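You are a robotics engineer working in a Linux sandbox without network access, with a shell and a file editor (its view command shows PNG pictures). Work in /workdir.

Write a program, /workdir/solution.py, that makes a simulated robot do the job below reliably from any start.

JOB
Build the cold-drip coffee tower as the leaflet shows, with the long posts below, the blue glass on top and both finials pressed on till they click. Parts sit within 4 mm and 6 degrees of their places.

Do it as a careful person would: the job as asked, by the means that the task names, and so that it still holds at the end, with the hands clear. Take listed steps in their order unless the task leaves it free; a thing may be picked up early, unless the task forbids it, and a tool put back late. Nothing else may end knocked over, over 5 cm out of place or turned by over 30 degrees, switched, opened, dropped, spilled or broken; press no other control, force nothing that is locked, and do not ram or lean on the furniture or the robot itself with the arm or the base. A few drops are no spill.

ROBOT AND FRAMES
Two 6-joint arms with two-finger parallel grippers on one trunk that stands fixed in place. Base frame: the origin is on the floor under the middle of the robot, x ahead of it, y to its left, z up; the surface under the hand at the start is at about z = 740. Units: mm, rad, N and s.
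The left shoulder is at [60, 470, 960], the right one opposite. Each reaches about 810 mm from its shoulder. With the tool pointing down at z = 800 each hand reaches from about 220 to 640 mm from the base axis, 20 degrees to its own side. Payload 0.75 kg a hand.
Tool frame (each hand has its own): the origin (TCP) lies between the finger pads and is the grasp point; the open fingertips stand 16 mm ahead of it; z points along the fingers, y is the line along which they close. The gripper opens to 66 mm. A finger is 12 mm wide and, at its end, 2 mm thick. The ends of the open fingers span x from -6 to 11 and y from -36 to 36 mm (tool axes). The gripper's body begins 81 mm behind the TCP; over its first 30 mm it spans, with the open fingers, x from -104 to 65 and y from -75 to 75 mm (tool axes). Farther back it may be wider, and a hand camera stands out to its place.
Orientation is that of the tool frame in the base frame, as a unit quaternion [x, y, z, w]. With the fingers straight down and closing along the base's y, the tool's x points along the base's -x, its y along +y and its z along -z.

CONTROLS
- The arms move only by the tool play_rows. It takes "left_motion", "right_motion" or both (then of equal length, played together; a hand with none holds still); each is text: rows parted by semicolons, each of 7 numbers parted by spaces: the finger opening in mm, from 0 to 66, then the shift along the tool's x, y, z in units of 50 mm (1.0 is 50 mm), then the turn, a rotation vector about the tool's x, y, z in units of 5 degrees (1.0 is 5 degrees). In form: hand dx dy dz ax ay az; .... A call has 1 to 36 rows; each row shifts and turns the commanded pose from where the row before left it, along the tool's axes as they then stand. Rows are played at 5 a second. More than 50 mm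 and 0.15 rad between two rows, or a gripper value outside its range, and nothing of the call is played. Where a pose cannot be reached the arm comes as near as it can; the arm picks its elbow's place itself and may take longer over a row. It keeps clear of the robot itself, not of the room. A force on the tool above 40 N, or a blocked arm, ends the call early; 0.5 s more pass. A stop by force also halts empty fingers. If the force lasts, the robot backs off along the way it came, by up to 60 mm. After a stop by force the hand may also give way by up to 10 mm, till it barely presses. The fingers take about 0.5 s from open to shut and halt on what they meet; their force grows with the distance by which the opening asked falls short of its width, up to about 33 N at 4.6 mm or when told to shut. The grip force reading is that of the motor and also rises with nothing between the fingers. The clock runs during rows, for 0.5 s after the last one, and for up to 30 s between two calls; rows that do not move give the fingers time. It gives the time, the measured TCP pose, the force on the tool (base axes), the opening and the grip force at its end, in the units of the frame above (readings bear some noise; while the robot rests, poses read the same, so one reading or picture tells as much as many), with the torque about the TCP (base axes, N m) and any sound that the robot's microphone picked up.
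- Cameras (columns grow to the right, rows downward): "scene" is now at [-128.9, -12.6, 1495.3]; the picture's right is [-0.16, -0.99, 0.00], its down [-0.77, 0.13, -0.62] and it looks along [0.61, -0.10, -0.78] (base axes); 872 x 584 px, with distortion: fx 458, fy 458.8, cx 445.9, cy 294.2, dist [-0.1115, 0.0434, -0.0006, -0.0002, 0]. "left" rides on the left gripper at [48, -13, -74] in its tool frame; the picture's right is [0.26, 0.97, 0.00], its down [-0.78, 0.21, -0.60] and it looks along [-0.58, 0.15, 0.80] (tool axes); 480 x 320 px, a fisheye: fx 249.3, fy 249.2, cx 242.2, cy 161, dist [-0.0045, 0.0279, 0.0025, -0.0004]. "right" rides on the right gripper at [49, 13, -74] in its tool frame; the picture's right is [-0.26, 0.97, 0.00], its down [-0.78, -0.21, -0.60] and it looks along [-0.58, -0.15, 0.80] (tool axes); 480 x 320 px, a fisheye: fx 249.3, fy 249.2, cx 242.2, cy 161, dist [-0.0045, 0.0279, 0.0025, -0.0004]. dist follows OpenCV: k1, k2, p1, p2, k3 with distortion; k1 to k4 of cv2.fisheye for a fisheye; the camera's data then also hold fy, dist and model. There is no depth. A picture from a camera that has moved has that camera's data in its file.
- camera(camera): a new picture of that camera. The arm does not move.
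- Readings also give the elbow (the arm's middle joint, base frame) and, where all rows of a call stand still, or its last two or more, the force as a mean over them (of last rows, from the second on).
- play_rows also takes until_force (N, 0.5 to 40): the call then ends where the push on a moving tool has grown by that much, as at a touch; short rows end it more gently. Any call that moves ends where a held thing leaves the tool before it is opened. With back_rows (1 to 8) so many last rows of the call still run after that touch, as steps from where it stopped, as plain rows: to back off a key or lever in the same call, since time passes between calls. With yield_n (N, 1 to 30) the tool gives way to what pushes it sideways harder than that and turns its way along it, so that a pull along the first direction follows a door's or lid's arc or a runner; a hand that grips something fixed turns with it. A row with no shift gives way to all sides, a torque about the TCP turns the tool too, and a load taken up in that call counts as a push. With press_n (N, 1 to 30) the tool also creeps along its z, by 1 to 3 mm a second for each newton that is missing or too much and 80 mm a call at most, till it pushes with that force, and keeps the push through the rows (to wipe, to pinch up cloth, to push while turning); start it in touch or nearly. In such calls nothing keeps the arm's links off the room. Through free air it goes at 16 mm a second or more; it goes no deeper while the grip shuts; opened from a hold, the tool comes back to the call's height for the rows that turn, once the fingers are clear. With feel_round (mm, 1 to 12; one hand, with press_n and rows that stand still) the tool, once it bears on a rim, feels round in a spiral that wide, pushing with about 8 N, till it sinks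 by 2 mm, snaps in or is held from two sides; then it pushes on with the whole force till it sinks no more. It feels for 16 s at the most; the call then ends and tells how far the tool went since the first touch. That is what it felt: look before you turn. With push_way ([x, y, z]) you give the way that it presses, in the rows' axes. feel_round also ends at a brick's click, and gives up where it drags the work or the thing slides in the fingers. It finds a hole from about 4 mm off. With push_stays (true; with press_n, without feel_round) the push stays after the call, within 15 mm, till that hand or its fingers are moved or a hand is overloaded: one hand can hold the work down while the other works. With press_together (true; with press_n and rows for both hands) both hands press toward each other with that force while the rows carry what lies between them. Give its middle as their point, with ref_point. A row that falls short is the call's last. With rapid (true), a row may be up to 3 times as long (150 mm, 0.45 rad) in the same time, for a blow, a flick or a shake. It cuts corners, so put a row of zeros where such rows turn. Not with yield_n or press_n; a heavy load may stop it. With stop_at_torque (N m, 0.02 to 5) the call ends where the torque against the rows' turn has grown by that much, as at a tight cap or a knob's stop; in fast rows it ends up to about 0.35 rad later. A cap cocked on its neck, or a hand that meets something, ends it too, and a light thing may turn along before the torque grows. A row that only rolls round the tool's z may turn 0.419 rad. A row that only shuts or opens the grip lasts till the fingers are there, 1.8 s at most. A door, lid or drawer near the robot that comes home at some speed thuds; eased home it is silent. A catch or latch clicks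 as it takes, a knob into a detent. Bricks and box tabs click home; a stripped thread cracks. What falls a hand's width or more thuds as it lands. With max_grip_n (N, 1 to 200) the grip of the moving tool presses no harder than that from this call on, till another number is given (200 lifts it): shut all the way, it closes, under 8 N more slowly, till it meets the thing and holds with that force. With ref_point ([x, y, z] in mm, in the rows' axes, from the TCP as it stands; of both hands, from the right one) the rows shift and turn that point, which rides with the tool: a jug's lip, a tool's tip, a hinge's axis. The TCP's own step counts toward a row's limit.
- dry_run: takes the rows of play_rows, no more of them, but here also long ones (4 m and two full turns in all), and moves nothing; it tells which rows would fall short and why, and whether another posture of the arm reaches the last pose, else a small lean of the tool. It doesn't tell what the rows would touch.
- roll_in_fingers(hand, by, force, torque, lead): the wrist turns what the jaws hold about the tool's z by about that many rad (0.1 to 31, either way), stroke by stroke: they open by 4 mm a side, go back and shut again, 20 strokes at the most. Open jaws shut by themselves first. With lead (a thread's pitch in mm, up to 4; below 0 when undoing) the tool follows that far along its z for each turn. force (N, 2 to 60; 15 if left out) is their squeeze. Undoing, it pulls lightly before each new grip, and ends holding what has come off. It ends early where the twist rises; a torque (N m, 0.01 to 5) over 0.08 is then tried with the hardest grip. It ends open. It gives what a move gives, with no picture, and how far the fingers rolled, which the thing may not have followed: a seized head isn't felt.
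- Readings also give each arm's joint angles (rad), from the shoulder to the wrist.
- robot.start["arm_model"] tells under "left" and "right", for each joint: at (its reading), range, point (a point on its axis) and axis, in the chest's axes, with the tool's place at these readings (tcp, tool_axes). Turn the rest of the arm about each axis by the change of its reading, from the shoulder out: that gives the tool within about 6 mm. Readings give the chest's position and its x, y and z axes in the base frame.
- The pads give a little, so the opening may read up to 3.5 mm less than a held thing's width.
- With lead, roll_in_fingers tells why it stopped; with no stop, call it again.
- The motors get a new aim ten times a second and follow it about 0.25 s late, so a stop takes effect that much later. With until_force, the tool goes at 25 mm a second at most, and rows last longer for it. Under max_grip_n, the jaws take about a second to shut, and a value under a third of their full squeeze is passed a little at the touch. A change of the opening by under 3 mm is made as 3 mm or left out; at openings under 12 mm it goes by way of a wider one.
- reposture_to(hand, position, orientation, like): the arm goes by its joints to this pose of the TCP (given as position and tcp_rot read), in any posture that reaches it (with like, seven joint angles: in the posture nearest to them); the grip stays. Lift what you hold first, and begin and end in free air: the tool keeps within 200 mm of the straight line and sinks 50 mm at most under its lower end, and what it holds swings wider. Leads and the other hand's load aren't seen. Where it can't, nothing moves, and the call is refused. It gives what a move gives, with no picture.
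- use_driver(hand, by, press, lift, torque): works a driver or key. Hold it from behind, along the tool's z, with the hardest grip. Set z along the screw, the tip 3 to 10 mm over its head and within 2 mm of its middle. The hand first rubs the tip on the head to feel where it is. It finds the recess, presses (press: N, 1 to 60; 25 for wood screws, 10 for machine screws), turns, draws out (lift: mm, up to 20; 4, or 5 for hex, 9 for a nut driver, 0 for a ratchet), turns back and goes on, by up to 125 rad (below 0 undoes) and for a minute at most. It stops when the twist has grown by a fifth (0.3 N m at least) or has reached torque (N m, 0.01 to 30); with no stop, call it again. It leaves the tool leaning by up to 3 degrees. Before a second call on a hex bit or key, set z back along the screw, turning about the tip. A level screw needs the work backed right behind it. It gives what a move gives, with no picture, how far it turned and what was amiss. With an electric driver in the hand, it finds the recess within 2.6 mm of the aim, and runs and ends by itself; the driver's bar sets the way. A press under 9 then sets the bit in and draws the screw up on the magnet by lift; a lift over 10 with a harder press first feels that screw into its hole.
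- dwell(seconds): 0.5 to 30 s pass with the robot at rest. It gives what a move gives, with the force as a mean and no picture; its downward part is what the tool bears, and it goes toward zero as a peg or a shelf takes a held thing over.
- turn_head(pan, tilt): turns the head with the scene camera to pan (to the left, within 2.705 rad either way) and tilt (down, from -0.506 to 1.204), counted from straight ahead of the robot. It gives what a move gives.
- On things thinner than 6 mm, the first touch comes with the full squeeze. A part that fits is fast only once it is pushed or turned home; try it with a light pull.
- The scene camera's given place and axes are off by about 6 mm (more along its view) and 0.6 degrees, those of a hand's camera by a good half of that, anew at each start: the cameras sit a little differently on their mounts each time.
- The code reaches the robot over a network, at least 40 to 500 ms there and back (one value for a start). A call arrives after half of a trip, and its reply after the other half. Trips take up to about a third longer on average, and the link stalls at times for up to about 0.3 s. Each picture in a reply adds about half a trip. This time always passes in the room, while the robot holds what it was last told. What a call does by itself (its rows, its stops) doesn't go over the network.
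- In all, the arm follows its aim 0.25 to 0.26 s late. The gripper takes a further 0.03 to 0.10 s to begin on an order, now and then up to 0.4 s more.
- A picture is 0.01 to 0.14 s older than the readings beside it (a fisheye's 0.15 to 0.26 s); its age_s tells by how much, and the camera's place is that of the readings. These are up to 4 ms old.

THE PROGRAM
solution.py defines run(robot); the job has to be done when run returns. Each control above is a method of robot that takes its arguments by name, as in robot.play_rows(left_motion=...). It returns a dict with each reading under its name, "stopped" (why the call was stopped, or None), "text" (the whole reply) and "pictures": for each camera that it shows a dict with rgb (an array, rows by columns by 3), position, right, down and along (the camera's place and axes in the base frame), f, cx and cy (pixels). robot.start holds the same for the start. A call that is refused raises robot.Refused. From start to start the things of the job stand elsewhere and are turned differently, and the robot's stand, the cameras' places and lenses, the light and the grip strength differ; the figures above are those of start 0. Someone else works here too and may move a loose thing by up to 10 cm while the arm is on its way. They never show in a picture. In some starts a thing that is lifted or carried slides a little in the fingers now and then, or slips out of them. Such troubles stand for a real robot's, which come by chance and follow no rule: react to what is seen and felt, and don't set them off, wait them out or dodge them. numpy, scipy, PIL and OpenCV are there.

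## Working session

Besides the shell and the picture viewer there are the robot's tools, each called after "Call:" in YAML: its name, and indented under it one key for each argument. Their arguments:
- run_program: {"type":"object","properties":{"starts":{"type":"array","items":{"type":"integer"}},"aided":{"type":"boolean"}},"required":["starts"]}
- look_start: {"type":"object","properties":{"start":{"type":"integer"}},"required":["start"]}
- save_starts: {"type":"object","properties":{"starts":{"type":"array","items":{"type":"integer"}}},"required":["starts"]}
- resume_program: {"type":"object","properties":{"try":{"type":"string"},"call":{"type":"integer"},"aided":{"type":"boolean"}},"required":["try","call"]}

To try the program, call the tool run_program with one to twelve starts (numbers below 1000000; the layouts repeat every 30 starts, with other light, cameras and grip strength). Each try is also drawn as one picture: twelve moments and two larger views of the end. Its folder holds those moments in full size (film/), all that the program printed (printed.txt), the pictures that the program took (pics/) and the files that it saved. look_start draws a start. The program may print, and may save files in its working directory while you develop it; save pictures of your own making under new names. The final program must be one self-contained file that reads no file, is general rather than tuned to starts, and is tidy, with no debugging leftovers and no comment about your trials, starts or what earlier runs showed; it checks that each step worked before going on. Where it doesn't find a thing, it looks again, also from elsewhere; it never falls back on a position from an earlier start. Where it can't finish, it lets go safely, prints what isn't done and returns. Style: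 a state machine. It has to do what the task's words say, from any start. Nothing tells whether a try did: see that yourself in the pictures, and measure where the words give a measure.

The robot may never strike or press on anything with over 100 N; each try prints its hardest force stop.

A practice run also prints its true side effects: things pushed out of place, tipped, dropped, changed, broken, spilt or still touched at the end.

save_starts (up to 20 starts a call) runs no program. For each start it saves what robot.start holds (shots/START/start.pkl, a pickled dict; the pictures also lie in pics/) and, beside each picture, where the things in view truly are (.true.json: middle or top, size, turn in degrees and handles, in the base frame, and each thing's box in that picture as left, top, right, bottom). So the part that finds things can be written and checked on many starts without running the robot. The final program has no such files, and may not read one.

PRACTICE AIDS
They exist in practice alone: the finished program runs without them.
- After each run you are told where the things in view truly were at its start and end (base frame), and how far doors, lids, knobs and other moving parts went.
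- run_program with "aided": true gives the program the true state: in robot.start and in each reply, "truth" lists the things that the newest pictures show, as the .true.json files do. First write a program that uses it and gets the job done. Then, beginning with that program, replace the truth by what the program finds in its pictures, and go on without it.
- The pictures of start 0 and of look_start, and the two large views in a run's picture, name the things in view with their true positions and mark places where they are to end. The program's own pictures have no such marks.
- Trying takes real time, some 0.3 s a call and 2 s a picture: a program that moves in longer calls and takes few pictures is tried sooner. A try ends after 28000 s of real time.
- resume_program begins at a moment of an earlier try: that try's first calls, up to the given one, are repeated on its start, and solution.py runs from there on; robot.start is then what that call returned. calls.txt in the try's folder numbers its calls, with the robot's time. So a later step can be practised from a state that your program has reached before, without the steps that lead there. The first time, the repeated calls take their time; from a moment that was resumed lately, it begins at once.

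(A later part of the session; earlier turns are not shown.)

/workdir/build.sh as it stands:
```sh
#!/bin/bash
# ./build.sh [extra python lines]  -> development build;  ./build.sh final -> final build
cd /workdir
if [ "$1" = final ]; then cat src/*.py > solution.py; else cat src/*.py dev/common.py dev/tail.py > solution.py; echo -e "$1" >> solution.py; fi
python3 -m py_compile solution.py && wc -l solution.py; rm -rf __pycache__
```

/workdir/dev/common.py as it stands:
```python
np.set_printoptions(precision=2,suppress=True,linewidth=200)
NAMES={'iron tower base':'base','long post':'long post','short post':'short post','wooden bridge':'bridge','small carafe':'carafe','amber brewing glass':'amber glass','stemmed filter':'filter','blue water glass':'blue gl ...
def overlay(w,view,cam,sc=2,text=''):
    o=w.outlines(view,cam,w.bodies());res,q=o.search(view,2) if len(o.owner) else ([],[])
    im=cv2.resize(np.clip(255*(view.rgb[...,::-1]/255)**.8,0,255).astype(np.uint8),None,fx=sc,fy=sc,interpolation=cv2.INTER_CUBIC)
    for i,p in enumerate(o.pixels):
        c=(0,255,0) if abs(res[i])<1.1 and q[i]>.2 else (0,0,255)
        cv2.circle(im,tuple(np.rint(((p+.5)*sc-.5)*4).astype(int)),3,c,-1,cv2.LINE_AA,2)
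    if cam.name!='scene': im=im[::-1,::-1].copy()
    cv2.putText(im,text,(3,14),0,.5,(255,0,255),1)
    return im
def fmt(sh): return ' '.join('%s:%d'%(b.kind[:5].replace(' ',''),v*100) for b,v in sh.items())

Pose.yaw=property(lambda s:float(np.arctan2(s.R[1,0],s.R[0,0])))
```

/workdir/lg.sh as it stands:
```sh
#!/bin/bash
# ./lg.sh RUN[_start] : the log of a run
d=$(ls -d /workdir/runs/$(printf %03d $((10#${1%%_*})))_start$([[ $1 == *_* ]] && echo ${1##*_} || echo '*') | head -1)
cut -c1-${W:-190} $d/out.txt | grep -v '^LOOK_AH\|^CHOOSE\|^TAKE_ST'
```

View /workdir/runs/059_start98/film.png

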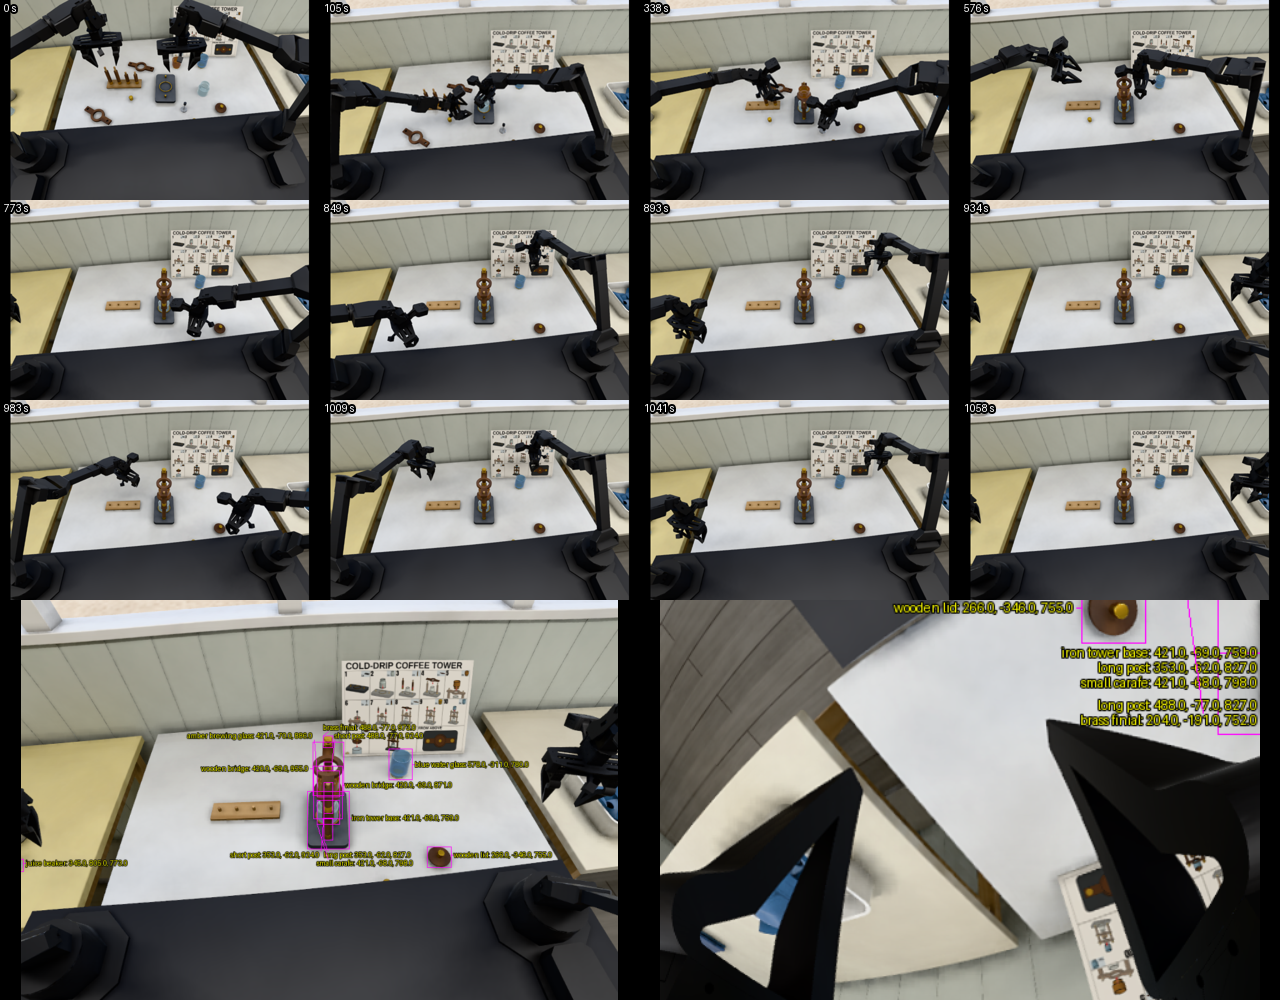

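```bash
cd /workdir && d=runs/059_start98; awk '$2>560 && $2<800' $d/calls.txt | tr '\n' ';' | cut -c1-2600; echo; ls $d/pics | grep png | tail -110 | head -45 | tr '\n' ' '; cat src/30_view.py | sed -n 1,175p | grep -n -i -B2 -A12 "deck"; grep -n "DECK" src/*.py
```

```text
276 561.3 s play_rows;277 563.5 s play_rows;278 563.8 s camera;279 564.9 s camera;280 571.4 s play_rows;281 571.7 s camera;282 575.6 s camera;283 582.1 s play_rows;284 582.4 s camera;285 585.0 s camera;286 605.5 s play_rows;287 605.8 s camera;288 608.2 s play_rows;289 608.5 s camera;290 610.7 s play_rows;291 612.5 s play_rows;292 614.3 s play_rows;293 614.6 s camera;294 617.9 s play_rows;295 624.5 s play_rows;296 624.8 s camera;297 625.8 s camera;298 628.7 s play_rows;299 629.0 s camera;300 629.7 s camera;301 632.4 s play_rows;302 632.7 s camera;303 633.6 s camera;304 636.2 s play_rows;305 636.5 s camera;306 637.5 s camera;307 639.9 s play_rows;308 641.7 s play_rows;309 643.5 s play_rows;310 645.3 s play_rows;311 647.1 s play_rows;312 648.7 s play_rows;313 650.9 s play_rows;314 651.2 s camera;315 652.0 s camera;316 666.7 s play_rows;317 668.1 s reposture_to;318 671.1 s play_rows;319 671.4 s camera;320 673.7 s play_rows;321 675.9 s play_rows;322 676.2 s camera;323 680.9 s camera;324 682.3 s camera;325 686.1 s play_rows;326 687.5 s reposture_to;327 690.4 s play_rows;328 690.6 s camera;329 695.3 s camera;330 709.5 s play_rows;331 711.0 s reposture_to;332 714.8 s play_rows;333 715.1 s camera;334 717.2 s play_rows;335 719.4 s play_rows;336 719.6 s camera;337 724.6 s camera;338 726.1 s camera;339 731.8 s play_rows;340 733.3 s reposture_to;341 736.7 s play_rows;342 736.9 s camera;343 743.3 s play_rows;344 747.2 s play_rows;345 747.5 s camera;346 754.0 s play_rows;347 754.3 s camera;348 760.9 s play_rows;349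 761.2 s camera;350 768.4 s play_rows;351 768.7 s camera;352 773.4 s camera;353 780.7 s play_rows;354 781.0 s camera;355 783.1 s camera;356 789.3 s play_rows;357 789.6 s camera;358 791.1 s camera;359 798.6 s play_rows;360 799.0 s camera;

302_right.png 303_left.png 305_right.png 306_left.png 308_right.png 309_left.png 311_right.png 312_left.png 315_right.png 316_scene.png 318_right.png 319_scene.png 321_right.png 322_scene.png 324_right.png 326_right.png 330_right.png 334_right.png 335_left.png 337_right.png 338_left.png 340_right.png 341_left.png 343_right.png 344_left.png 353_right.png 354_scene.png 358_right.png 361_right.png 362_scene.png 363_scene.png 367_right.png 368_scene.png 372_right.png 375_right.png 376_scene.png 377_scene.png 381_right.png 384_scene.png 386_left.png 388_scene.png 390_right.png 391_scene.png 393_right.png 394_scene.png 81-
82-
83:DECK_FRONT, DECK_TOP = 170.0, 833.0      # the robot's own deck, which carries the arms
84-
85-
86-def cast_all(bodies, eye, rays):
87-    """First hit of each ray among (shape, pose) pairs: depth, stuff and the body's number."""
88-    depth, stuff, owner = np.full(len(rays), np.inf), np.full(len(rays), OTHER), np.full(len(rays), -1)
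89-    for number, (shape, pose) in enumerate(bodies):
90-        d, s = shape.cast(pose.into(eye), rays @ pose.R)
91-        nearer = d < depth
92-        depth[nearer], stuff[nearer], owner[nearer] = d[nearer], s[nearer], number
93-    return depth, stuff, owner
94-
95-
96-def screened(eye, points, balls):
97:    """Which points the robot's deck or one of the balls hides from the eye."""
98-    sight = points - eye
99-    far = np.linalg.norm(sight, axis=1)[:, None]
100-    along = sight / far @ (balls[:, :3] - eye).T
101-    miss = ((balls[:, :3] - eye) ** 2).sum(1) - along ** 2
102-    hidden = ((miss < balls[:, 3] ** 2) & (along > 0) & (along < far)).any(1)
103:    if eye[0] < DECK_FRONT:
104:        hidden |= eye[2] + sight[:, 2] * (DECK_FRONT + 4 - eye[0]) / np.maximum(sight[:, 0], 1e-6) < DECK_TOP
105-    return hidden
106-
107-
108-class Outlines:
109-    """The outline points that the wanted bodies should show in a view, about one in every few pixels."""
110-
111-    def __init__(self, view, bodies, wanted, balls, step=3.0):
112-        eye, found = view.pose.p, []
113-        for number in wanted:
114-            shape, pose = bodies[number]
115-            middle = pose.out(shape.middle)
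116-            spread = view.focal[0] * shape.reach / max(length(middle - eye) - shape.reach, 1)
src/30_view.py:83:DECK_FRONT, DECK_TOP = 170.0, 833.0      # the robot's own deck, which carries the arms
src/30_view.py:103:    if eye[0] < DECK_FRONT:
src/30_view.py:104:        hidden |= eye[2] + sight[:, 2] * (DECK_FRONT + 4 - eye[0]) / np.maximum(sight[:, 0], 1e-6) < DECK_TOP
src/50_plan.py:110:    return np.linalg.norm(np.maximum(points[:, [0, 2]] - (DECK_FRONT, DECK_TOP), 0), axis=1)
```

```bash
cd /workdir && python3 - <<'E'
import cv2,numpy as np
d='runs/059_start98/pics/'
ims=[]
for n in ('358_right','361_right','367_right','372_right','375_right','381_right'):
    im=cv2.imread(d+n+'.png')[::-1,::-1];im=cv2.resize((255*(im/255.)**.8).astype(np.uint8),None,fx=1.5,fy=1.5,interpolation=cv2.INTER_CUBIC);cv2.putText(im,n,(3,14),0,.5,(255,0,255),1);ims.append(im)
cv2.imwrite('pics/a.png',np.vstack([np.hstack(ims[i:i+2]) for i in (0,2,4)]))
E
sed -n 1,80p src/30_view.py; sed -n 108,175p src/30_view.py
```

```text
# ---------------------------------------------------------------- pictures

def colour_features(rgb):
    """Brightness and two hue ratios, as logarithms, of colours given relative to the table's white."""
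    r, g, b = np.moveaxis(np.log(np.maximum(rgb, 0) + 0.04), -1, 0)
    return np.stack([(r + g + b) / 3, r - g, g - b], -1)


def stuff_odds(rgb):
    """For each colour the probability of each stuff."""
    features = colour_features(rgb).astype(np.float32)
    odds = np.zeros(features.shape[:-1] + (OTHER + 1,), np.float32)
    for stuff, share, mean, triangle in PALETTE:
        root = np.zeros((3, 3), np.float32)
        root[np.tril_indices(3)] = triangle
        z = (features - np.float32(mean)) @ np.linalg.inv(root).T
        odds[..., stuff] += share / np.linalg.det(root) * (1 + (z * z).sum(-1) / 8) ** -5.5
    odds[..., OTHER] += 1.5
    return odds / odds.sum(-1, keepdims=True)


class View:
    """One picture with its lens and the pose that the robot gave for it."""

    def __init__(self, picture):
        self.rgb = np.asarray(picture["rgb"], np.float32)
        self.size = np.array(self.rgb.shape[1::-1])
        self.focal = np.array([picture["f"], picture.get("fy", picture["f"])])
        self.centre = np.array([picture["cx"], picture["cy"]])
        self.dist = np.r_[picture.get("dist", []), np.zeros(5)]
        self.fisheye = picture.get("model") == "fisheye"
        u, _, v = np.linalg.svd(np.array([picture["right"], picture["down"], picture["along"]], float).T)
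        self.given = Pose(picture["position"], u @ v)
        self.pose = self.given
        self.white = None
        self.odds = None

    def pixels(self, points):
        """Where points of the base frame show; far outside the picture if they lie behind the lens."""
        x, y, z = np.moveaxis(self.pose.into(points), -1, 0)
        k = self.dist
        if self.fisheye:
            radius = np.maximum(np.hypot(x, y), 1e-9)
            angle = np.minimum(np.arctan2(radius, z), 1.5)
            a2 = angle * angle
            scale = angle * (1 + a2 * (k[0] + a2 * (k[1] + a2 * (k[2] + a2 * k[3])))) / radius
            x, y = x * scale, y * scale
        else:
            z = np.maximum(z, 1e-3)
            x, y = np.clip(x / z, -3, 3), np.clip(y / z, -3, 3)
            r2 = x * x + y * y
            scale = 1 + r2 * (k[0] + r2 * (k[1] + r2 * k[4]))
            x, y = (x * scale + 2 * k[2] * x * y + k[3] * (r2 + 2 * x * x),
                    y * scale + k[2] * (r2 + 2 * y * y) + 2 * k[3] * x * y)
        return np.stack([x, y], -1) * self.focal + self.centre

    def shows(self, pixels, margin=3):
        return ((pixels >= margin) & (pixels <= self.size - 1 - margin)).all(-1)

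    def sample(self, image, pixels):
        flat = pixels.reshape(-1, 2).astype(np.float32)
        padded = np.resize(flat, (len(flat) // 512 + 1, 512, 2))
        values = cv2.remap(image, padded, None, cv2.INTER_LINEAR, borderMode=cv2.BORDER_REPLICATE)
        return values.reshape(-1, *image.shape[2:])[:len(flat)].reshape(pixels.shape[:-1] + image.shape[2:])

    def balance(self, table, fallback):
        """Takes the colour at these points of the table as white, and works out what stuff each pixel may show."""
        colours = self.sample(self.rgb, self.pixels(table)) if len(table) else np.zeros((0, 3))
        bright = colours.min(1)
        self.white = fallback
        if len(colours) > 100 and np.percentile(bright, 80) > 110:
            level = np.percentile(bright, 80)
            self.white = np.median(colours[(bright > 0.88 * level) & (bright < 1.08 * level)], 0)
        self.odds = stuff_odds(self.rgb / self.white)

    def chance(self, pixels, stuff):
        """Probability of the given stuff at the given pixels."""
        x, y = np.moveaxis(np.clip(np.rint(pixels), 0, self.size - 1).astype(int), -1, 0)
        return self.odds[y, x, stuff]
class Outlines:
    """The outline points that the wanted bodies should show in a view, about one in every few pixels."""

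    def __init__(self, view, bodies, wanted, balls, step=3.0):
        eye, found = view.pose.p, []
        for number in wanted:
            shape, pose = bodies[number]
            middle = pose.out(shape.middle)
            spread = view.focal[0] * shape.reach / max(length(middle - eye) - shape.reach, 1)
            if not view.shows(view.pixels(middle), -2 * spread):
                continue
            points, tangents, across, inside = shape.outline(pose.into(eye))
            world, tangents = pose.out(points), tangents @ pose.R.T
            pixels = view.pixels(world)
            pieces = np.linalg.norm(view.pixels(world + tangents) - pixels, axis=1)
            marks = np.floor(np.cumsum(np.minimum(pieces, step)) / np.clip(pieces.sum() / 60, step / 2, step))
            keep = (np.diff(marks, prepend=0) > 0) & view.shows(pixels, 4) & ~screened(eye, world, balls)
            found.append((np.full(keep.sum(), number), world[keep], tangents[keep], (across @ pose.R.T)[keep],
                          inside[keep]))
        empty = (np.zeros(0, int), *np.zeros((3, 0, 3)), np.zeros(0, int))
        owner, world, tangents, across, inside = (np.concatenate(c) for c in zip(empty, *found))
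        sight = world - eye
        far = np.linalg.norm(sight, axis=1)
        pixel = (far / view.focal[0])[:, None] * across
        rays = np.vstack([sight + k * pixel for k in (-1.2, -0.2, 0.2, 1.5, 3.5)])
        depth, stuff, hit = (a.reshape(5, -1) for a in cast_all(bodies, eye, unit(rays)))
        keep = ((hit[1] == owner) & (stuff[0] == inside) & (stuff[1] == inside) & (stuff[2] != inside)
                & (stuff[3] != inside) & (stuff[2] == stuff[3]) & (depth[2] > far - 4)
                & ~((stuff[4] == UNSEEN) | ((stuff[4] == BLACK) & (depth[4] < far - 4))))
        self.owner, self.world, self.inside = owner[keep], world[keep], inside[keep]
        self.trust = np.where(world[:, 2] < TABLE + 4, 0.15, np.where(depth[2] - far < 4, 0.5, 1.0))[keep]
        self.slack = np.minimum(np.array([shape.vague for shape, _ in bodies])[self.owner] * view.focal[0] / far[keep], 3)
        self.pixels = view.pixels(self.world)
        along = unit(view.pixels(self.world + 0.1 * unit(tangents[keep])) - self.pixels)
        normal = along[:, ::-1] * (1, -1)
        outward = view.pixels(self.world + 0.1 * across[keep]) - self.pixels
        self.normal = normal * np.sign((normal * outward).sum(1))[:, None]
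        rates = (view.pixels(self.world[:, None] + 0.05 * np.eye(3)) - self.pixels[:, None]).transpose(0, 2, 1) / 0.05
        self.rates = np.concatenate([rates, np.cross(self.world[:, None], rates)], 2)

    def match(self, view, chosen, shifts, blur):
        """For each set of pixel shifts of the chosen points, how much more their stuff shows inside than outside."""
        steps = (1.5 + blur * (np.arange(len(chosen)) * 0.618 % 1))[:, None] * self.normal[chosen]
        pixels, stuff = self.pixels[chosen] + shifts, self.inside[chosen]
        return (view.chance(pixels - steps, stuff) - view.chance(pixels + steps, stuff)).mean(-1)

    def search(self, view, reach):
        """Looks along each point's normal for its edge: the offset in pixels and a quality from 0 to 1."""
        reach = (reach + self.slack)[:, None]
        steps = np.arange(-2 * int(reach.max(initial=0) + 4), 2 * int(reach.max(initial=0) + 4) + 1) / 2
        line = self.pixels[:, None] + steps[:, None] * self.normal[:, None]
        side = self.normal[:, None, ::-1] * (1, -1)
        colour = sum(view.sample(view.rgb, line + k * side) for k in (-1, 0, 1)) / (3 * view.white)
        own = view.chance(line, self.inside[:, None])
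        slope = np.linalg.norm(colour[:, 9:-5] - colour[:, 5:-9], axis=2)
        deeper = view.chance(line[:, 2:-12] - 1.5 * self.slack[:, None, None] * self.normal[:, None], self.inside[:, None])
        inner = np.maximum(deeper, own[:, 4:-10])
        outer = np.minimum(own[:, 10:-4], own[:, 12:-2])
        peak = (slope >= np.roll(slope, 1, 1)) & (slope > np.roll(slope, -1, 1))
        offsets = steps[7:-7]
        quality = peak * np.tanh(slope / 0.1) ** 2 * np.sqrt(inner) * (1 - 0.85 * outer) * (np.abs(offsets) <= reach)
        best = (quality * np.exp(-0.5 * (offsets / reach) ** 2)).argmax(1)
        rows = np.arange(len(best))
        left, top, right = (slope[rows, np.clip(best + k, 0, len(offsets) - 1)] for k in (-2, 0, 2))
        fine = np.clip(0.5 * (left - right) / np.minimum(left - 2 * top + right, -1e-6), -0.5, 0.5)
        return offsets[best] + fine, quality[rows, best]
```

View /workdir/pics/a.png

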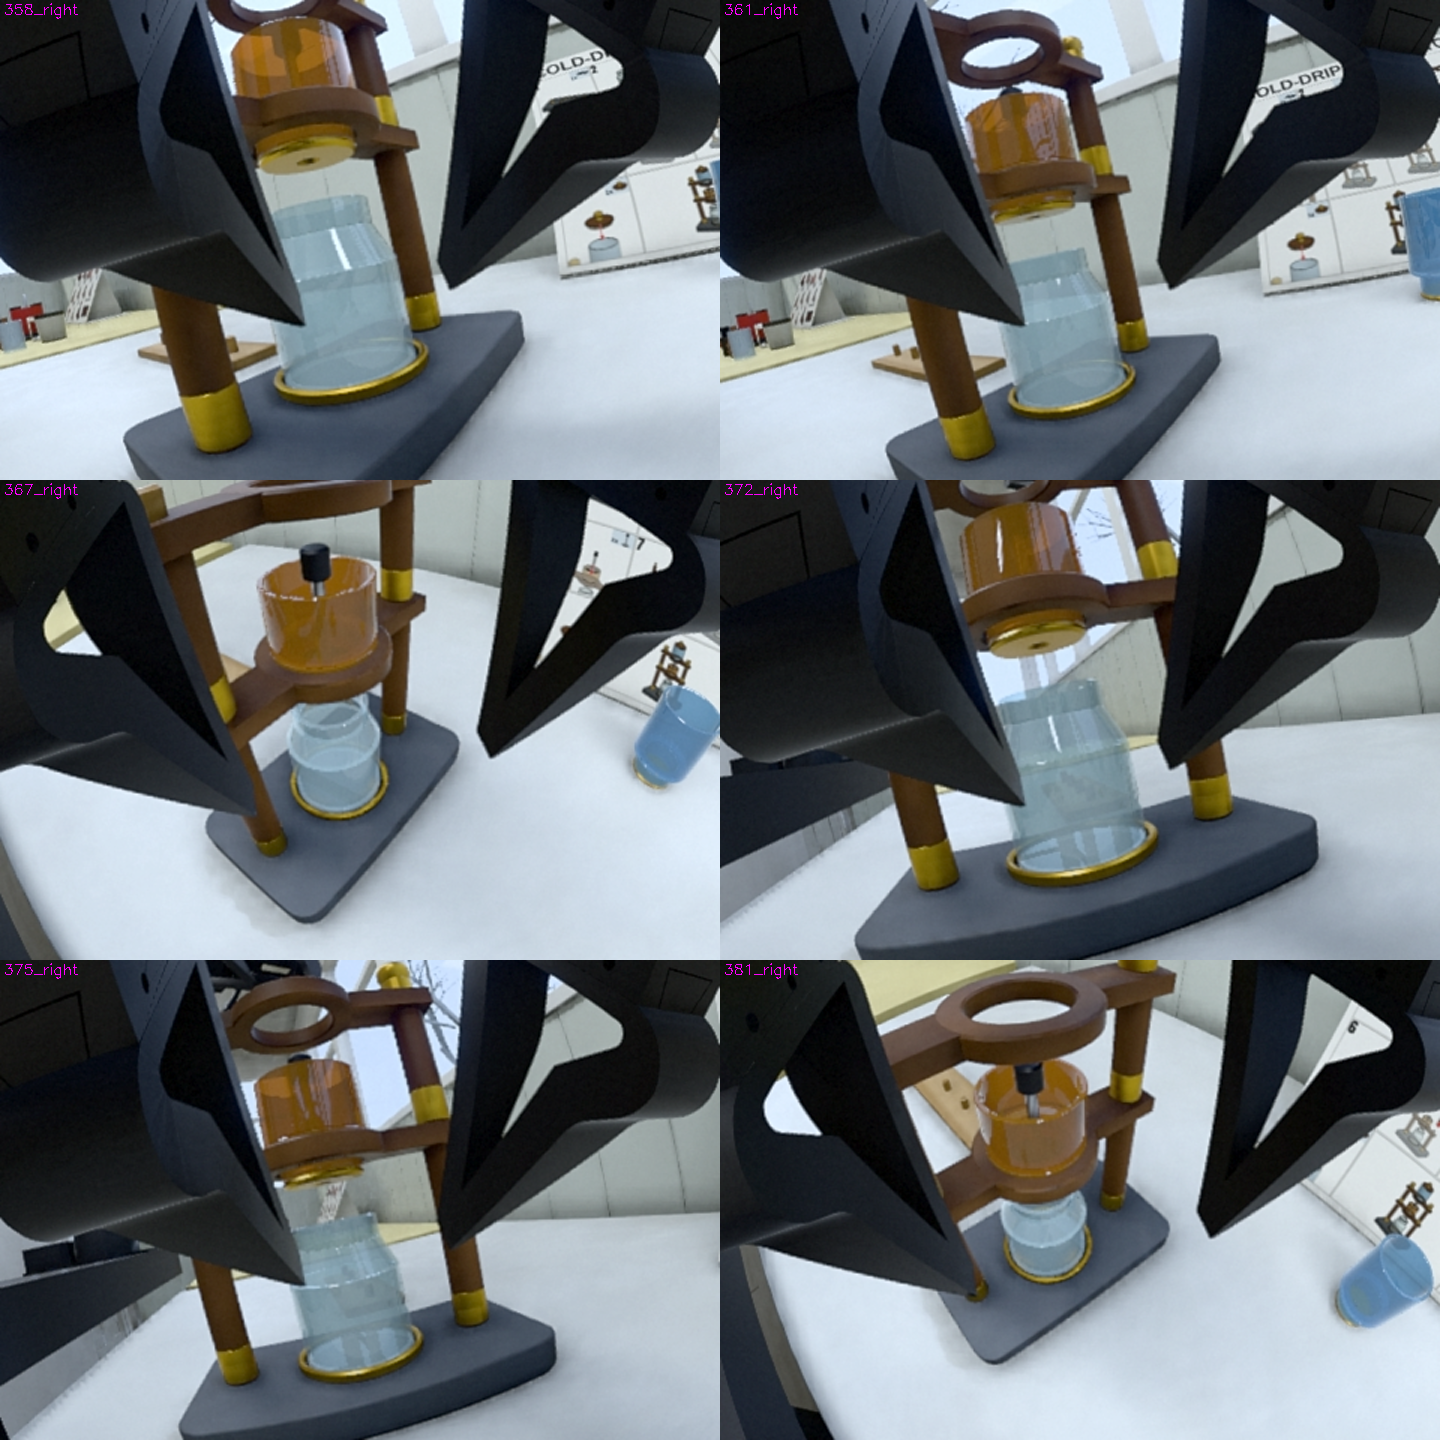

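```bash
cd /workdir && python3 - <<'E'
import cv2,numpy as np
d='runs/059_start98/pics/'
ims=[]
for n in '386_left 390_right 393_right 396_right 399_left 402_left 405_right 408_right 411_left 414_left 417_left 420_right'.split():
    im=cv2.imread(d+n+'.png')[::-1,::-1];im=(255*(im/255.)**.8).astype(np.uint8).copy();cv2.putText(im,n,(3,14),0,.5,(255,0,255),1);ims.append(im)
cv2.imwrite('pics/a.png',np.vstack([np.hstack(ims[i:i+3]) for i in (0,3,6,9)]))
E
./build.sh ""
```

```text
2487 solution.py
```

View /workdir/pics/a.png

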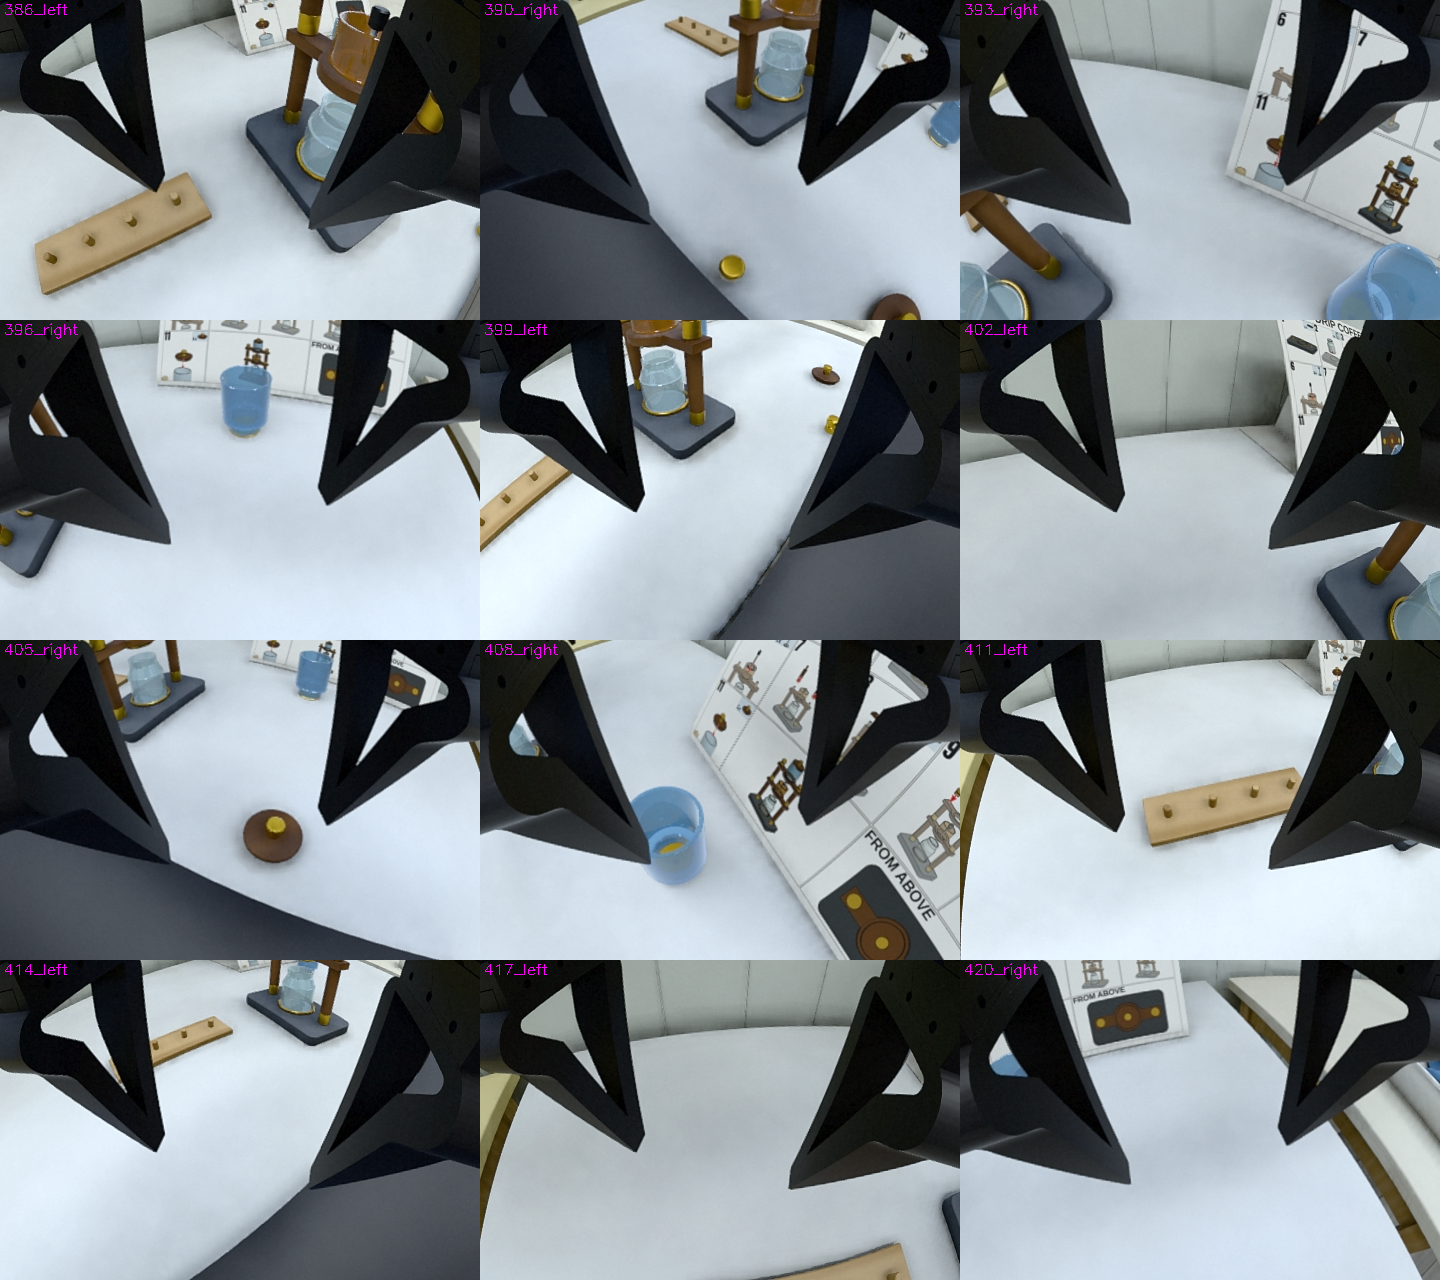

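Call:
run_program:
  starts: [98,93]
  aided: true

```text
start 98: the program ran to its end; ended at 826 s after 398 calls; force stops 0; side effects: none; picture: runs/060_start98/film.png
truly, at the start (base frame, mm): iron tower base middle [421.0, -69.0, 759.0], turned -6.0 degrees; long post middle [483.0, 239.0, 817.0], turned -95.0 degrees; short post middle [475.0, 140.0, 797.0], turned -95.0 degrees; wooden bridge middle [283.0, 296.0, 746.0], turned -125.0 degrees; long post middle [479.0, 190.0, 817.0], turned -95.0 degrees; short post middle [471.0, 90.0, 797.0], turned -95.0 degrees; wooden bridge middle [603.0, 67.0, 746.0], turned 66.0 degrees; small carafe middle [379.0, -274.0, 778.0], turned -9.0 degrees; amber brewing glass middle [590.0, -154.0, 769.0], turned -89.0 degrees; stemmed filter middle [279.0, -152.0, 774.0], turned 96.0 degrees; blue water glass middle [578.0, -311.0, 780.0], turned -95.0 degrees; wooden lid middle [266.0, -346.0, 755.0], turned -24.0 degrees; brass finial middle [369.0, 123.0, 752.0], turned 21.0 degrees; brass finial middle [204.0, -191.0, 752.0], turned -51.0 degrees; peg board middle [477.0, 165.0, 752.0], turned -95.0 degrees
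truly, at the end (base frame, mm): iron tower base middle [421.0, -69.0, 759.0], turned -6.0 degrees; long post middle [353.0, -62.0, 827.0], turned -119.0 degrees; short post middle [489.0, -77.0, 924.0], turned -111.0 degrees; wooden bridge middle [422.0, -69.0, 871.0], turned -6.0 degrees; long post middle [489.0, -77.0, 827.0], turned -42.0 degrees; short post middle [354.0, -62.0, 924.0], turned -107.0 degrees; wooden bridge middle [422.0, -70.0, 954.0], turned -6.0 degrees; small carafe middle [421.0, -69.0, 798.0], turned 9.0 degrees; amber brewing glass middle [422.0, -69.0, 886.0], turned -70.0 degrees; stemmed filter middle [422.0, -69.0, 895.0], turned 90.0 degrees; blue water glass middle [423.0, -69.0, 980.0], turned -65.0 degrees; wooden lid middle [422.0, -70.0, 1028.0], turned -90.0 degrees; brass finial middle [489.0, -77.0, 973.0], turned 8.0 degrees; brass finial middle [354.0, -62.0, 973.0], turned -175.0 degrees; juice beaker middle [345.0, 805.0, 773.0], turned -90.0 degrees
the tower is built

start 93: the program ran to its end; ended at 688 s after 415 calls; force stops 0; side effects: none; picture: runs/060_start93/film.png
truly, at the start (base frame, mm): iron tower base middle [464.0, -76.0, 759.0], turned -99.0 degrees; long post middle [652.0, 257.0, 817.0], turned -116.0 degrees; short post middle [609.0, 166.0, 797.0], turned -116.0 degrees; wooden bridge middle [305.0, -99.0, 746.0], turned -79.0 degrees; long post middle [630.0, 212.0, 817.0], turned -116.0 degrees; short post middle [587.0, 121.0, 797.0], turned -116.0 degrees; wooden bridge middle [390.0, 194.0, 746.0], turned -129.0 degrees; small carafe middle [414.0, -465.0, 778.0], turned -100.0 degrees; amber brewing glass middle [560.0, -432.0, 769.0], turned 72.0 degrees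; stemmed filter middle [400.0, -223.0, 774.0], turned -1.0 degrees; blue water glass middle [599.0, -181.0, 780.0], turned -73.0 degrees; wooden lid middle [334.0, -370.0, 755.0], turned -122.0 degrees; brass finial middle [632.0, -114.0, 752.0], turned -92.0 degrees; brass finial middle [344.0, 50.0, 752.0], turned -169.0 degrees; juice beaker middle [395.0, 805.0, 773.0], turned -90.0 degrees; strainer cone middle [500.0, 845.0, 774.0], turned -90.0 degrees
truly, at the end (base frame, mm): iron tower base middle [464.0, -76.0, 759.0], turned -99.0 degrees; long post middle [454.0, -143.0, 827.0], turned -98.0 degrees; short post middle [454.0, -144.0, 924.0], turned -83.0 degrees; wooden bridge middle [465.0, -77.0, 871.0], turned -99.0 degrees; long post middle [475.0, -9.0, 827.0], turned -141.0 degrees; short post middle [475.0, -9.0, 924.0], turned -135.0 degrees; wooden bridge middle [465.0, -77.0, 954.0], turned -99.0 degrees; small carafe middle [464.0, -77.0, 798.0], turned -56.0 degrees; amber brewing glass middle [465.0, -77.0, 886.0], turned 111.0 degrees; stemmed filter middle [465.0, -79.0, 895.0], turned 2.0 degrees; blue water glass middle [466.0, -76.0, 980.0], turned -64.0 degrees; wooden lid middle [466.0, -76.0, 1028.0], turned 163.0 degrees; brass finial middle [454.0, -144.0, 973.0], turned -95.0 degrees; brass finial middle [475.0, -9.0, 973.0], turned 170.0 degrees; juice beaker middle [395.0, 805.0, 773.0], turned -90.0 degrees
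trouble: the right arm stopped: stopped in row 5 (right hand): the held thing left the tool; the commanded pose is now the measured one
the tower is built
```

```bash
cd /workdir && W=170 ./lg.sh 60_98 | head -60 | cut -c1-220; grep -n "find \|finial" runs/060_start98/out.txt | cut -c1-170 | head -30; cat dev/rp.py; ls runs/059_start98/pics | grep png | head -24 | tr '\n' ' '
```

```text
SURVEY [0] call 0 t 0 real 0 
   2 5s mv L to [ 230.  520. 1020.] err [ 2.4 -0.8  0.9] dq [ -7   5  -6  14  -3 -14] F [5 1 2] w 66.1 g 0
   3 9s mv R to [ 230. -520. 1020.] err [1.6 1.5 0.6] dq [ -9   3  -4  17  -1 -10] F [4 0 2] w 66.1 g 0
   5 21s mv L to [355. 238. 967.] err [-1.1 -1.4  1.9] dq [ 5 -8  3  0 -5  7] F [-4  4  0] w 66.1 g 0
   6 look L  | mean 97 of 12 
   7 24s mv L to [227. 234. 885.] err [ 1.5 -0.1 -0.1] dq [-2  3 -3 -3  0  0] F [ 4 -5 -1] w 66.1 g 0
   8 look L  | mean 98 of 12 
   9 29s mv L to [369.   1. 904.] err [-0.1  2.9 -0.3] dq [-2 -5  9 -2  2  0] F [-7  9 -1] w 66.1 g 0
   10 look L  | mean 97 of 11 
   11 35s mv L to [ 230.  520. 1020.] err [ 0.9  0.9 -0.8] dq [ -8   4   1   4  -5 -10] F [5 2 0] w 66.1 g 0
   12 38s mv R to [ 355. -239.  967.] err [0.8 1.5 4.5] dq [ 0 -6 -8  3  3  1] F [-3 -3  0] w 66.1 g 0
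   13 look R  | mean 91 of 7 filte:59
   14 41s mv R to [ 227. -235.  885.] err [-1.3  2.6  0.6] dq [ 8  0 -3  2 -1 13] F [ 3  4 -1] w 66.1 g 0
   15 look R  | mean 97 of 14 
   16 45s mv R to [ 354. -190.  862.] err [ 1.1 -2.2 -1.3] dq [ -6   2   3   7  -4 -13] F [-3 -3  2] w 66.1 g 0
   17 look R  | mean 94 of 13 
   18 50s mv R to [ 230. -520. 1020.] err [ 1.3  0.1 -0.7] dq [-2  7 -2  4 -2 -4] F [ 4 -1  1] w 66.1 g 0
   left offsets [-10.3  -0.6   1.1  27.3  -4.6   9.5] pad [2.5 0.3 6. ]
   right offsets [ -0.9  -0.4   1.7  13.3 -11.6 -25.7] pad [ 2.5 -0.4  6. ]
   [('base', [425.0, -69.0]), ('board', [481.0, 165.0]), ('long ', [487.0, 240.0]), ('long ', [483.0, 190.0]), ('short', [479.0, 140.0]), ('short', [475.0, 91.0]), ('brid
   19 look S  | mean 96 of 17 
      find finial scene fallen True was False 0 -> 0 False cpu 2.0
COMB [0] call 19 t 50 real 75 
   20 59s mv L to [203. -13. 894.] err [-0.5 -1.8  3.1] dq [  2   3 -15   0  13   4] F [-3  9 -1] w 66.1 g 0
   21 look L  | mean 98 of 11 
      find finial left fallen True was False 0 -> 100 (array([ 208.3, -190.5,  740. ]), 0) cpu 0.1
   22 look S  | mean 87 of 14 finia:10 finia:41
      find finial scene fallen False was [373.2 122.9 740. ] 10 -> 10 False cpu 0.1
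      find finial scene fallen False was [ 208.3 -190.5  740. ] 41 -> 41 False cpu 0.1
COMB [0] call 22 t 59 real 89 
   23 66s mv L to [363. 130. 865.] err [0.7 1.3 2. ] dq [-4 -7  5  2 -3  1] F [ 6 -8 -1] w 66.1 g 0
   24 look L  | mean 97 of 9 
      find finial left fallen True was [373.2 122.9 740. ] 97 -> 97 False cpu 0.0
   25 look S  | mean 93 of 16 finia:41
      find finial scene fallen False was [ 208.3 -190.5  740. ] 41 -> 41 False cpu 0.0
APPROACH [0] call 25 t 66 real 109 carafe right pitch 10 w 60 side 0 stop None at [ 381.8 -273.3  740. ]
   26 82s mv R to [ 347. -294.  820.] err [-0.6 -0.6  0.1] dq [-2 -3  4  4 -3 -6] F [0 0 2] w 66.1 g 0
   27 look R caraf 91 | err [2.8 0.7 0. ] tilt 0 | mean 96 of 8 
   28 85s mv R to [ 366. -282.  800.] err [-1.2 -0.5 -0.7] dq [ 1 -1  5 -2 -4 -1] F [-4 -2  2] w 66.1 g 0
   29 look R caraf 98 | err [2.8 0.7 0. ] tilt 0 | mean 96 of 7 
   30 88s mv R to [ 383. -273.  784.] err [-0.5 -0.3 -0.9] dq [-3  2  0 11  1 -8] F [-4 -2  2] w 66.1 g 0
GRASP [0] call 30 t 88 real 130 
   32 91s mv R to [ 383. -273.  809.] err [ 0.7 -0.8 -0.2] dq [ -5   2  -3   9   5 -14] F [ 0  1 -5] w 59.5 g 34
   33 look R caraf 98 | err [3.5 0.7 0.1] tilt 0 | mean 94 of 7 
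CARRY [0] call 33 t 91 real 137 
   34 96s mv L to [487.  52. 900.] err [ 0.6 -0.   3.2] dq [ 0 -5 -1  3  2 -1] F [ 4 -5 -2] w 66.1 g 0
   35 SWING L ok span 128 dt 1.4 dq [-1  4 -1  4  3 -5] err [ 1.1  0.6 -2. ] held None
   36 99s mv L to [393.  17. 815.] err [-0.8  1.4 -1.1] dq [-2 -1  4 -4 -2  4] F [ 0 -1  2] w 66.1 g 0
   37 102s mv R to [425. -68. 833.] err [ 0.2 -1.6  0.1] dq [-3 -5  9  4 -7 -4] F [-6 -7 -1] w 59.5 g 33
ALIGN [0] call 37 t 102 real 156 
   38 look R caraf 100 off [ 1.1 -1.4 28.7] (1.8) sig [0.8 0.7 0.8] lean 0.1 inhand [-0.8  0.  -0.7] | err [ 3.6  0.6 -0.8] tilt 0 | mean 94 of 9 
   39 look L caraf 98 off [ 1.2 -1.3 28.8] (1.8) sig [0.5 0.6 0.5] lean 0.2 inhand [-0.9  0.  -0.6] | err [ 3.7 -0.3 -0.7] tilt 1 | mean 92 of 11 
   40 107s mv R to [425. -68. 818.] err [ 0.1 -0.7  0.1] dq [-1 -3  5  1 -5  0] F [2 0 1] w 59.5 g 33
   41 look R caraf 100 off [ 0.3 -0.7 13.9] (0.8) sig [0.4 0.4 0.5] lean 0.1 inhand [-0.9 -0.  -0.6] | err [3.8 0.4 0.4] tilt 0 | mean 98 of 8 
   42 look L caraf 96 off [ 0.3 -0.7 13.9] (0.8) sig [0.4 0.4 0.4] lean 0.1 inhand [-0.9 -0.  -0.5] | err [3.7 0.4 0.4] tilt 0 | mean 92 of 11 
INSERT [0] call 42 t 107 real 170 
   43 111s mv R to [425. -68. 803.] err [ 0.2 -0.2  0.7] dq [ 0 -1  0 -1  1  2] F [0 0 5] w 59.5 g 33
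   44 look R caraf 100 off [-0.3 -0.2 -0.6] (0.4) sig [0.7 0.6 0.7] lean 0.4 inhand [-0.9 -0.  -0.5] | err [ 3.3  0.2 -0.1] tilt 0 | mean 95 of 9 
   45 look L caraf 97 off [-0.1 -0.1 -0.5] (0.1) sig [0.5 0.5 0.6] lean 0.3 inhand [-1.  -0.  -0.4] | err [ 3.4  0.3 -0. ] tilt 0 | mean 94 of 11 
RELEASE [0] call 45 t 111 real 180 
20:   [('base', [425.0, -69.0]), ('board', [481.0, 165.0]), ('long ', [487.0, 240.0]), ('long ', [483.0, 190.0]), ('short', [479.0, 140.0]), ('short', [475.0, 91.0]), ('b
23:      find finial scene fallen True was False 0 -> 0 False cpu 2.0
27:      find finial left fallen True was False 0 -> 100 (array([ 208.3, -190.5,  740. ]), 0) cpu 0.1
30:      find finial scene fallen False was [373.2 122.9 740. ] 10 -> 10 False cpu 0.1
31:      find finial scene fallen False was [ 208.3 -190.5  740. ] 41 -> 41 False cpu 0.1
35:      find finial left fallen True was [373.2 122.9 740. ] 97 -> 97 False cpu 0.0
38:      find finial scene fallen False was [ 208.3 -190.5  740. ] 41 -> 41 False cpu 0.0
72:      find finial scene fallen False was [ 208.3 -190.7  740. ] 41 -> 41 False cpu 0.1
112:      find finial scene fallen False was [ 207.9 -190.8  740. ] 35 -> 35 False cpu 0.1
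154:      find finial scene fallen False was [ 208.  -190.7  740. ] 41 -> 41 False cpu 0.1
191:      find amber glass scene fallen False was [ 593.4 -153.8  740. ] 0 -> 0 False cpu 0.1
192:      find finial scene fallen False was [ 207.8 -190.5  740. ] 35 -> 35 False cpu 0.1
196:      find amber glass right fallen True was [ 593.4 -153.8  740. ] 1 -> 92 (array([ 662.6, -106.4,  740. ]), 0) cpu 0.1
199:      find finial scene fallen False was [ 208.  -190.4  740. ] 41 -> 41 False cpu 0.1
234:      find finial scene fallen False was [ 208.  -190.5  740. ] 41 -> 41 False cpu 0.1
269:      find finial scene fallen False was [ 208.  -190.5  740. ] 35 -> 35 False cpu 0.0
310:      find finial scene fallen False was [ 208.  -190.5  740. ] 35 -> 35 False cpu 0.1
345:      find finial scene fallen False was [ 207.9 -190.5  740. ] 41 -> 41 False cpu 0.2
367:      find finial scene fallen False was [ 208.1 -190.5  740. ] 38 -> 38 False cpu 0.2
407:      find finial scene fallen False was [ 208.3 -190.5  740. ] 33 -> 33 False cpu 0.2
410:APPROACH [9] call 289 t 612 real 1204 finial right pitch 30 w 21 side -1 stop None at [373.2 123.  740. ]
446:   seated finial [ 0.1  0.2 -1.3] lean 0.1
449:      find finial scene fallen False was [ 208.3 -190.5  740. ] 33 -> 33 False cpu 0.3
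452:APPROACH [10] call 319 t 673 real 1398 finial right pitch 20 w 21 side 1 stop None at [ 208.3 -190.5  740. ]
488:   seated finial [ 0.   0.  -0.2] lean 0.2
from lib import *
_t=open('/workdir/dev/tail.py').read();exec(_t[_t.index('def state_of'):_t.index('def keep')])
def rundir(r): return sorted(glob.glob('/workdir/runs/%03d_start%s'%(int(str(r).split('_')[0]),(str(r).split('_')+['*'])[1])))[0]
def picture(d,n):
    f=[f for f in sorted(glob.glob(d+'/pics/*.png')) if '/000_' not in f][::-1][[int(f[-7:-4]) for f in sorted(glob.glob(d+'/dump/v*.pkl'))][::-1].index(n)];p=json.load(open(f[:-3]+'json'));p['rgb']=cv2.imread(f)[...,::-1].copy();return p
class Dummy:
    def __init__(s,st): s.start=st
def at(r,n):
    """job, camera, view as they were just before picture n was fitted"""
    d=rundir(r);j=Job(Dummy(pickle.load(open(d+'/dump/start.pkl','rb'))));S=pickle.load(open(d+'/dump/v%03d.pkl'%n,'rb'));restore(j,S);w=j.world
    L=sorted(glob.glob(d+'/dump/s*_*.pkl'));L=[f for f in L if 'start.pkl' not in f[-10:]];Z=pickle.load(open(L[-1],'rb'));w.backdrop,w.bare_table=Z['backdrop'],Z['bare'];w.beyond=cKDTree(Z.get('beyond',Z['backdrop']))
    c={c.name:c for c in [w.head]+[a.camera for a in w.arms]}[S['cam']];j.truth=S['truth']
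    return j,c,w.open_view(c,picture(d,n))
def views(r): return [int(f[-7:-4]) for f in sorted(glob.glob(rundir(r)+'/dump/v*.pkl'))]
000_left.png 000_right.png 000_scene.png 005_scene.png 008_left.png 010_left.png 013_left.png 017_right.png 020_right.png 022_right.png 025_scene.png 028_left.png 029_scene.png 031_left.png 032_scene.png 035_right.png 037_right.png 042_right.png 049_right.png 050_left.png 052_right.png 053_left.png 056_right.png 057_left.png 
```

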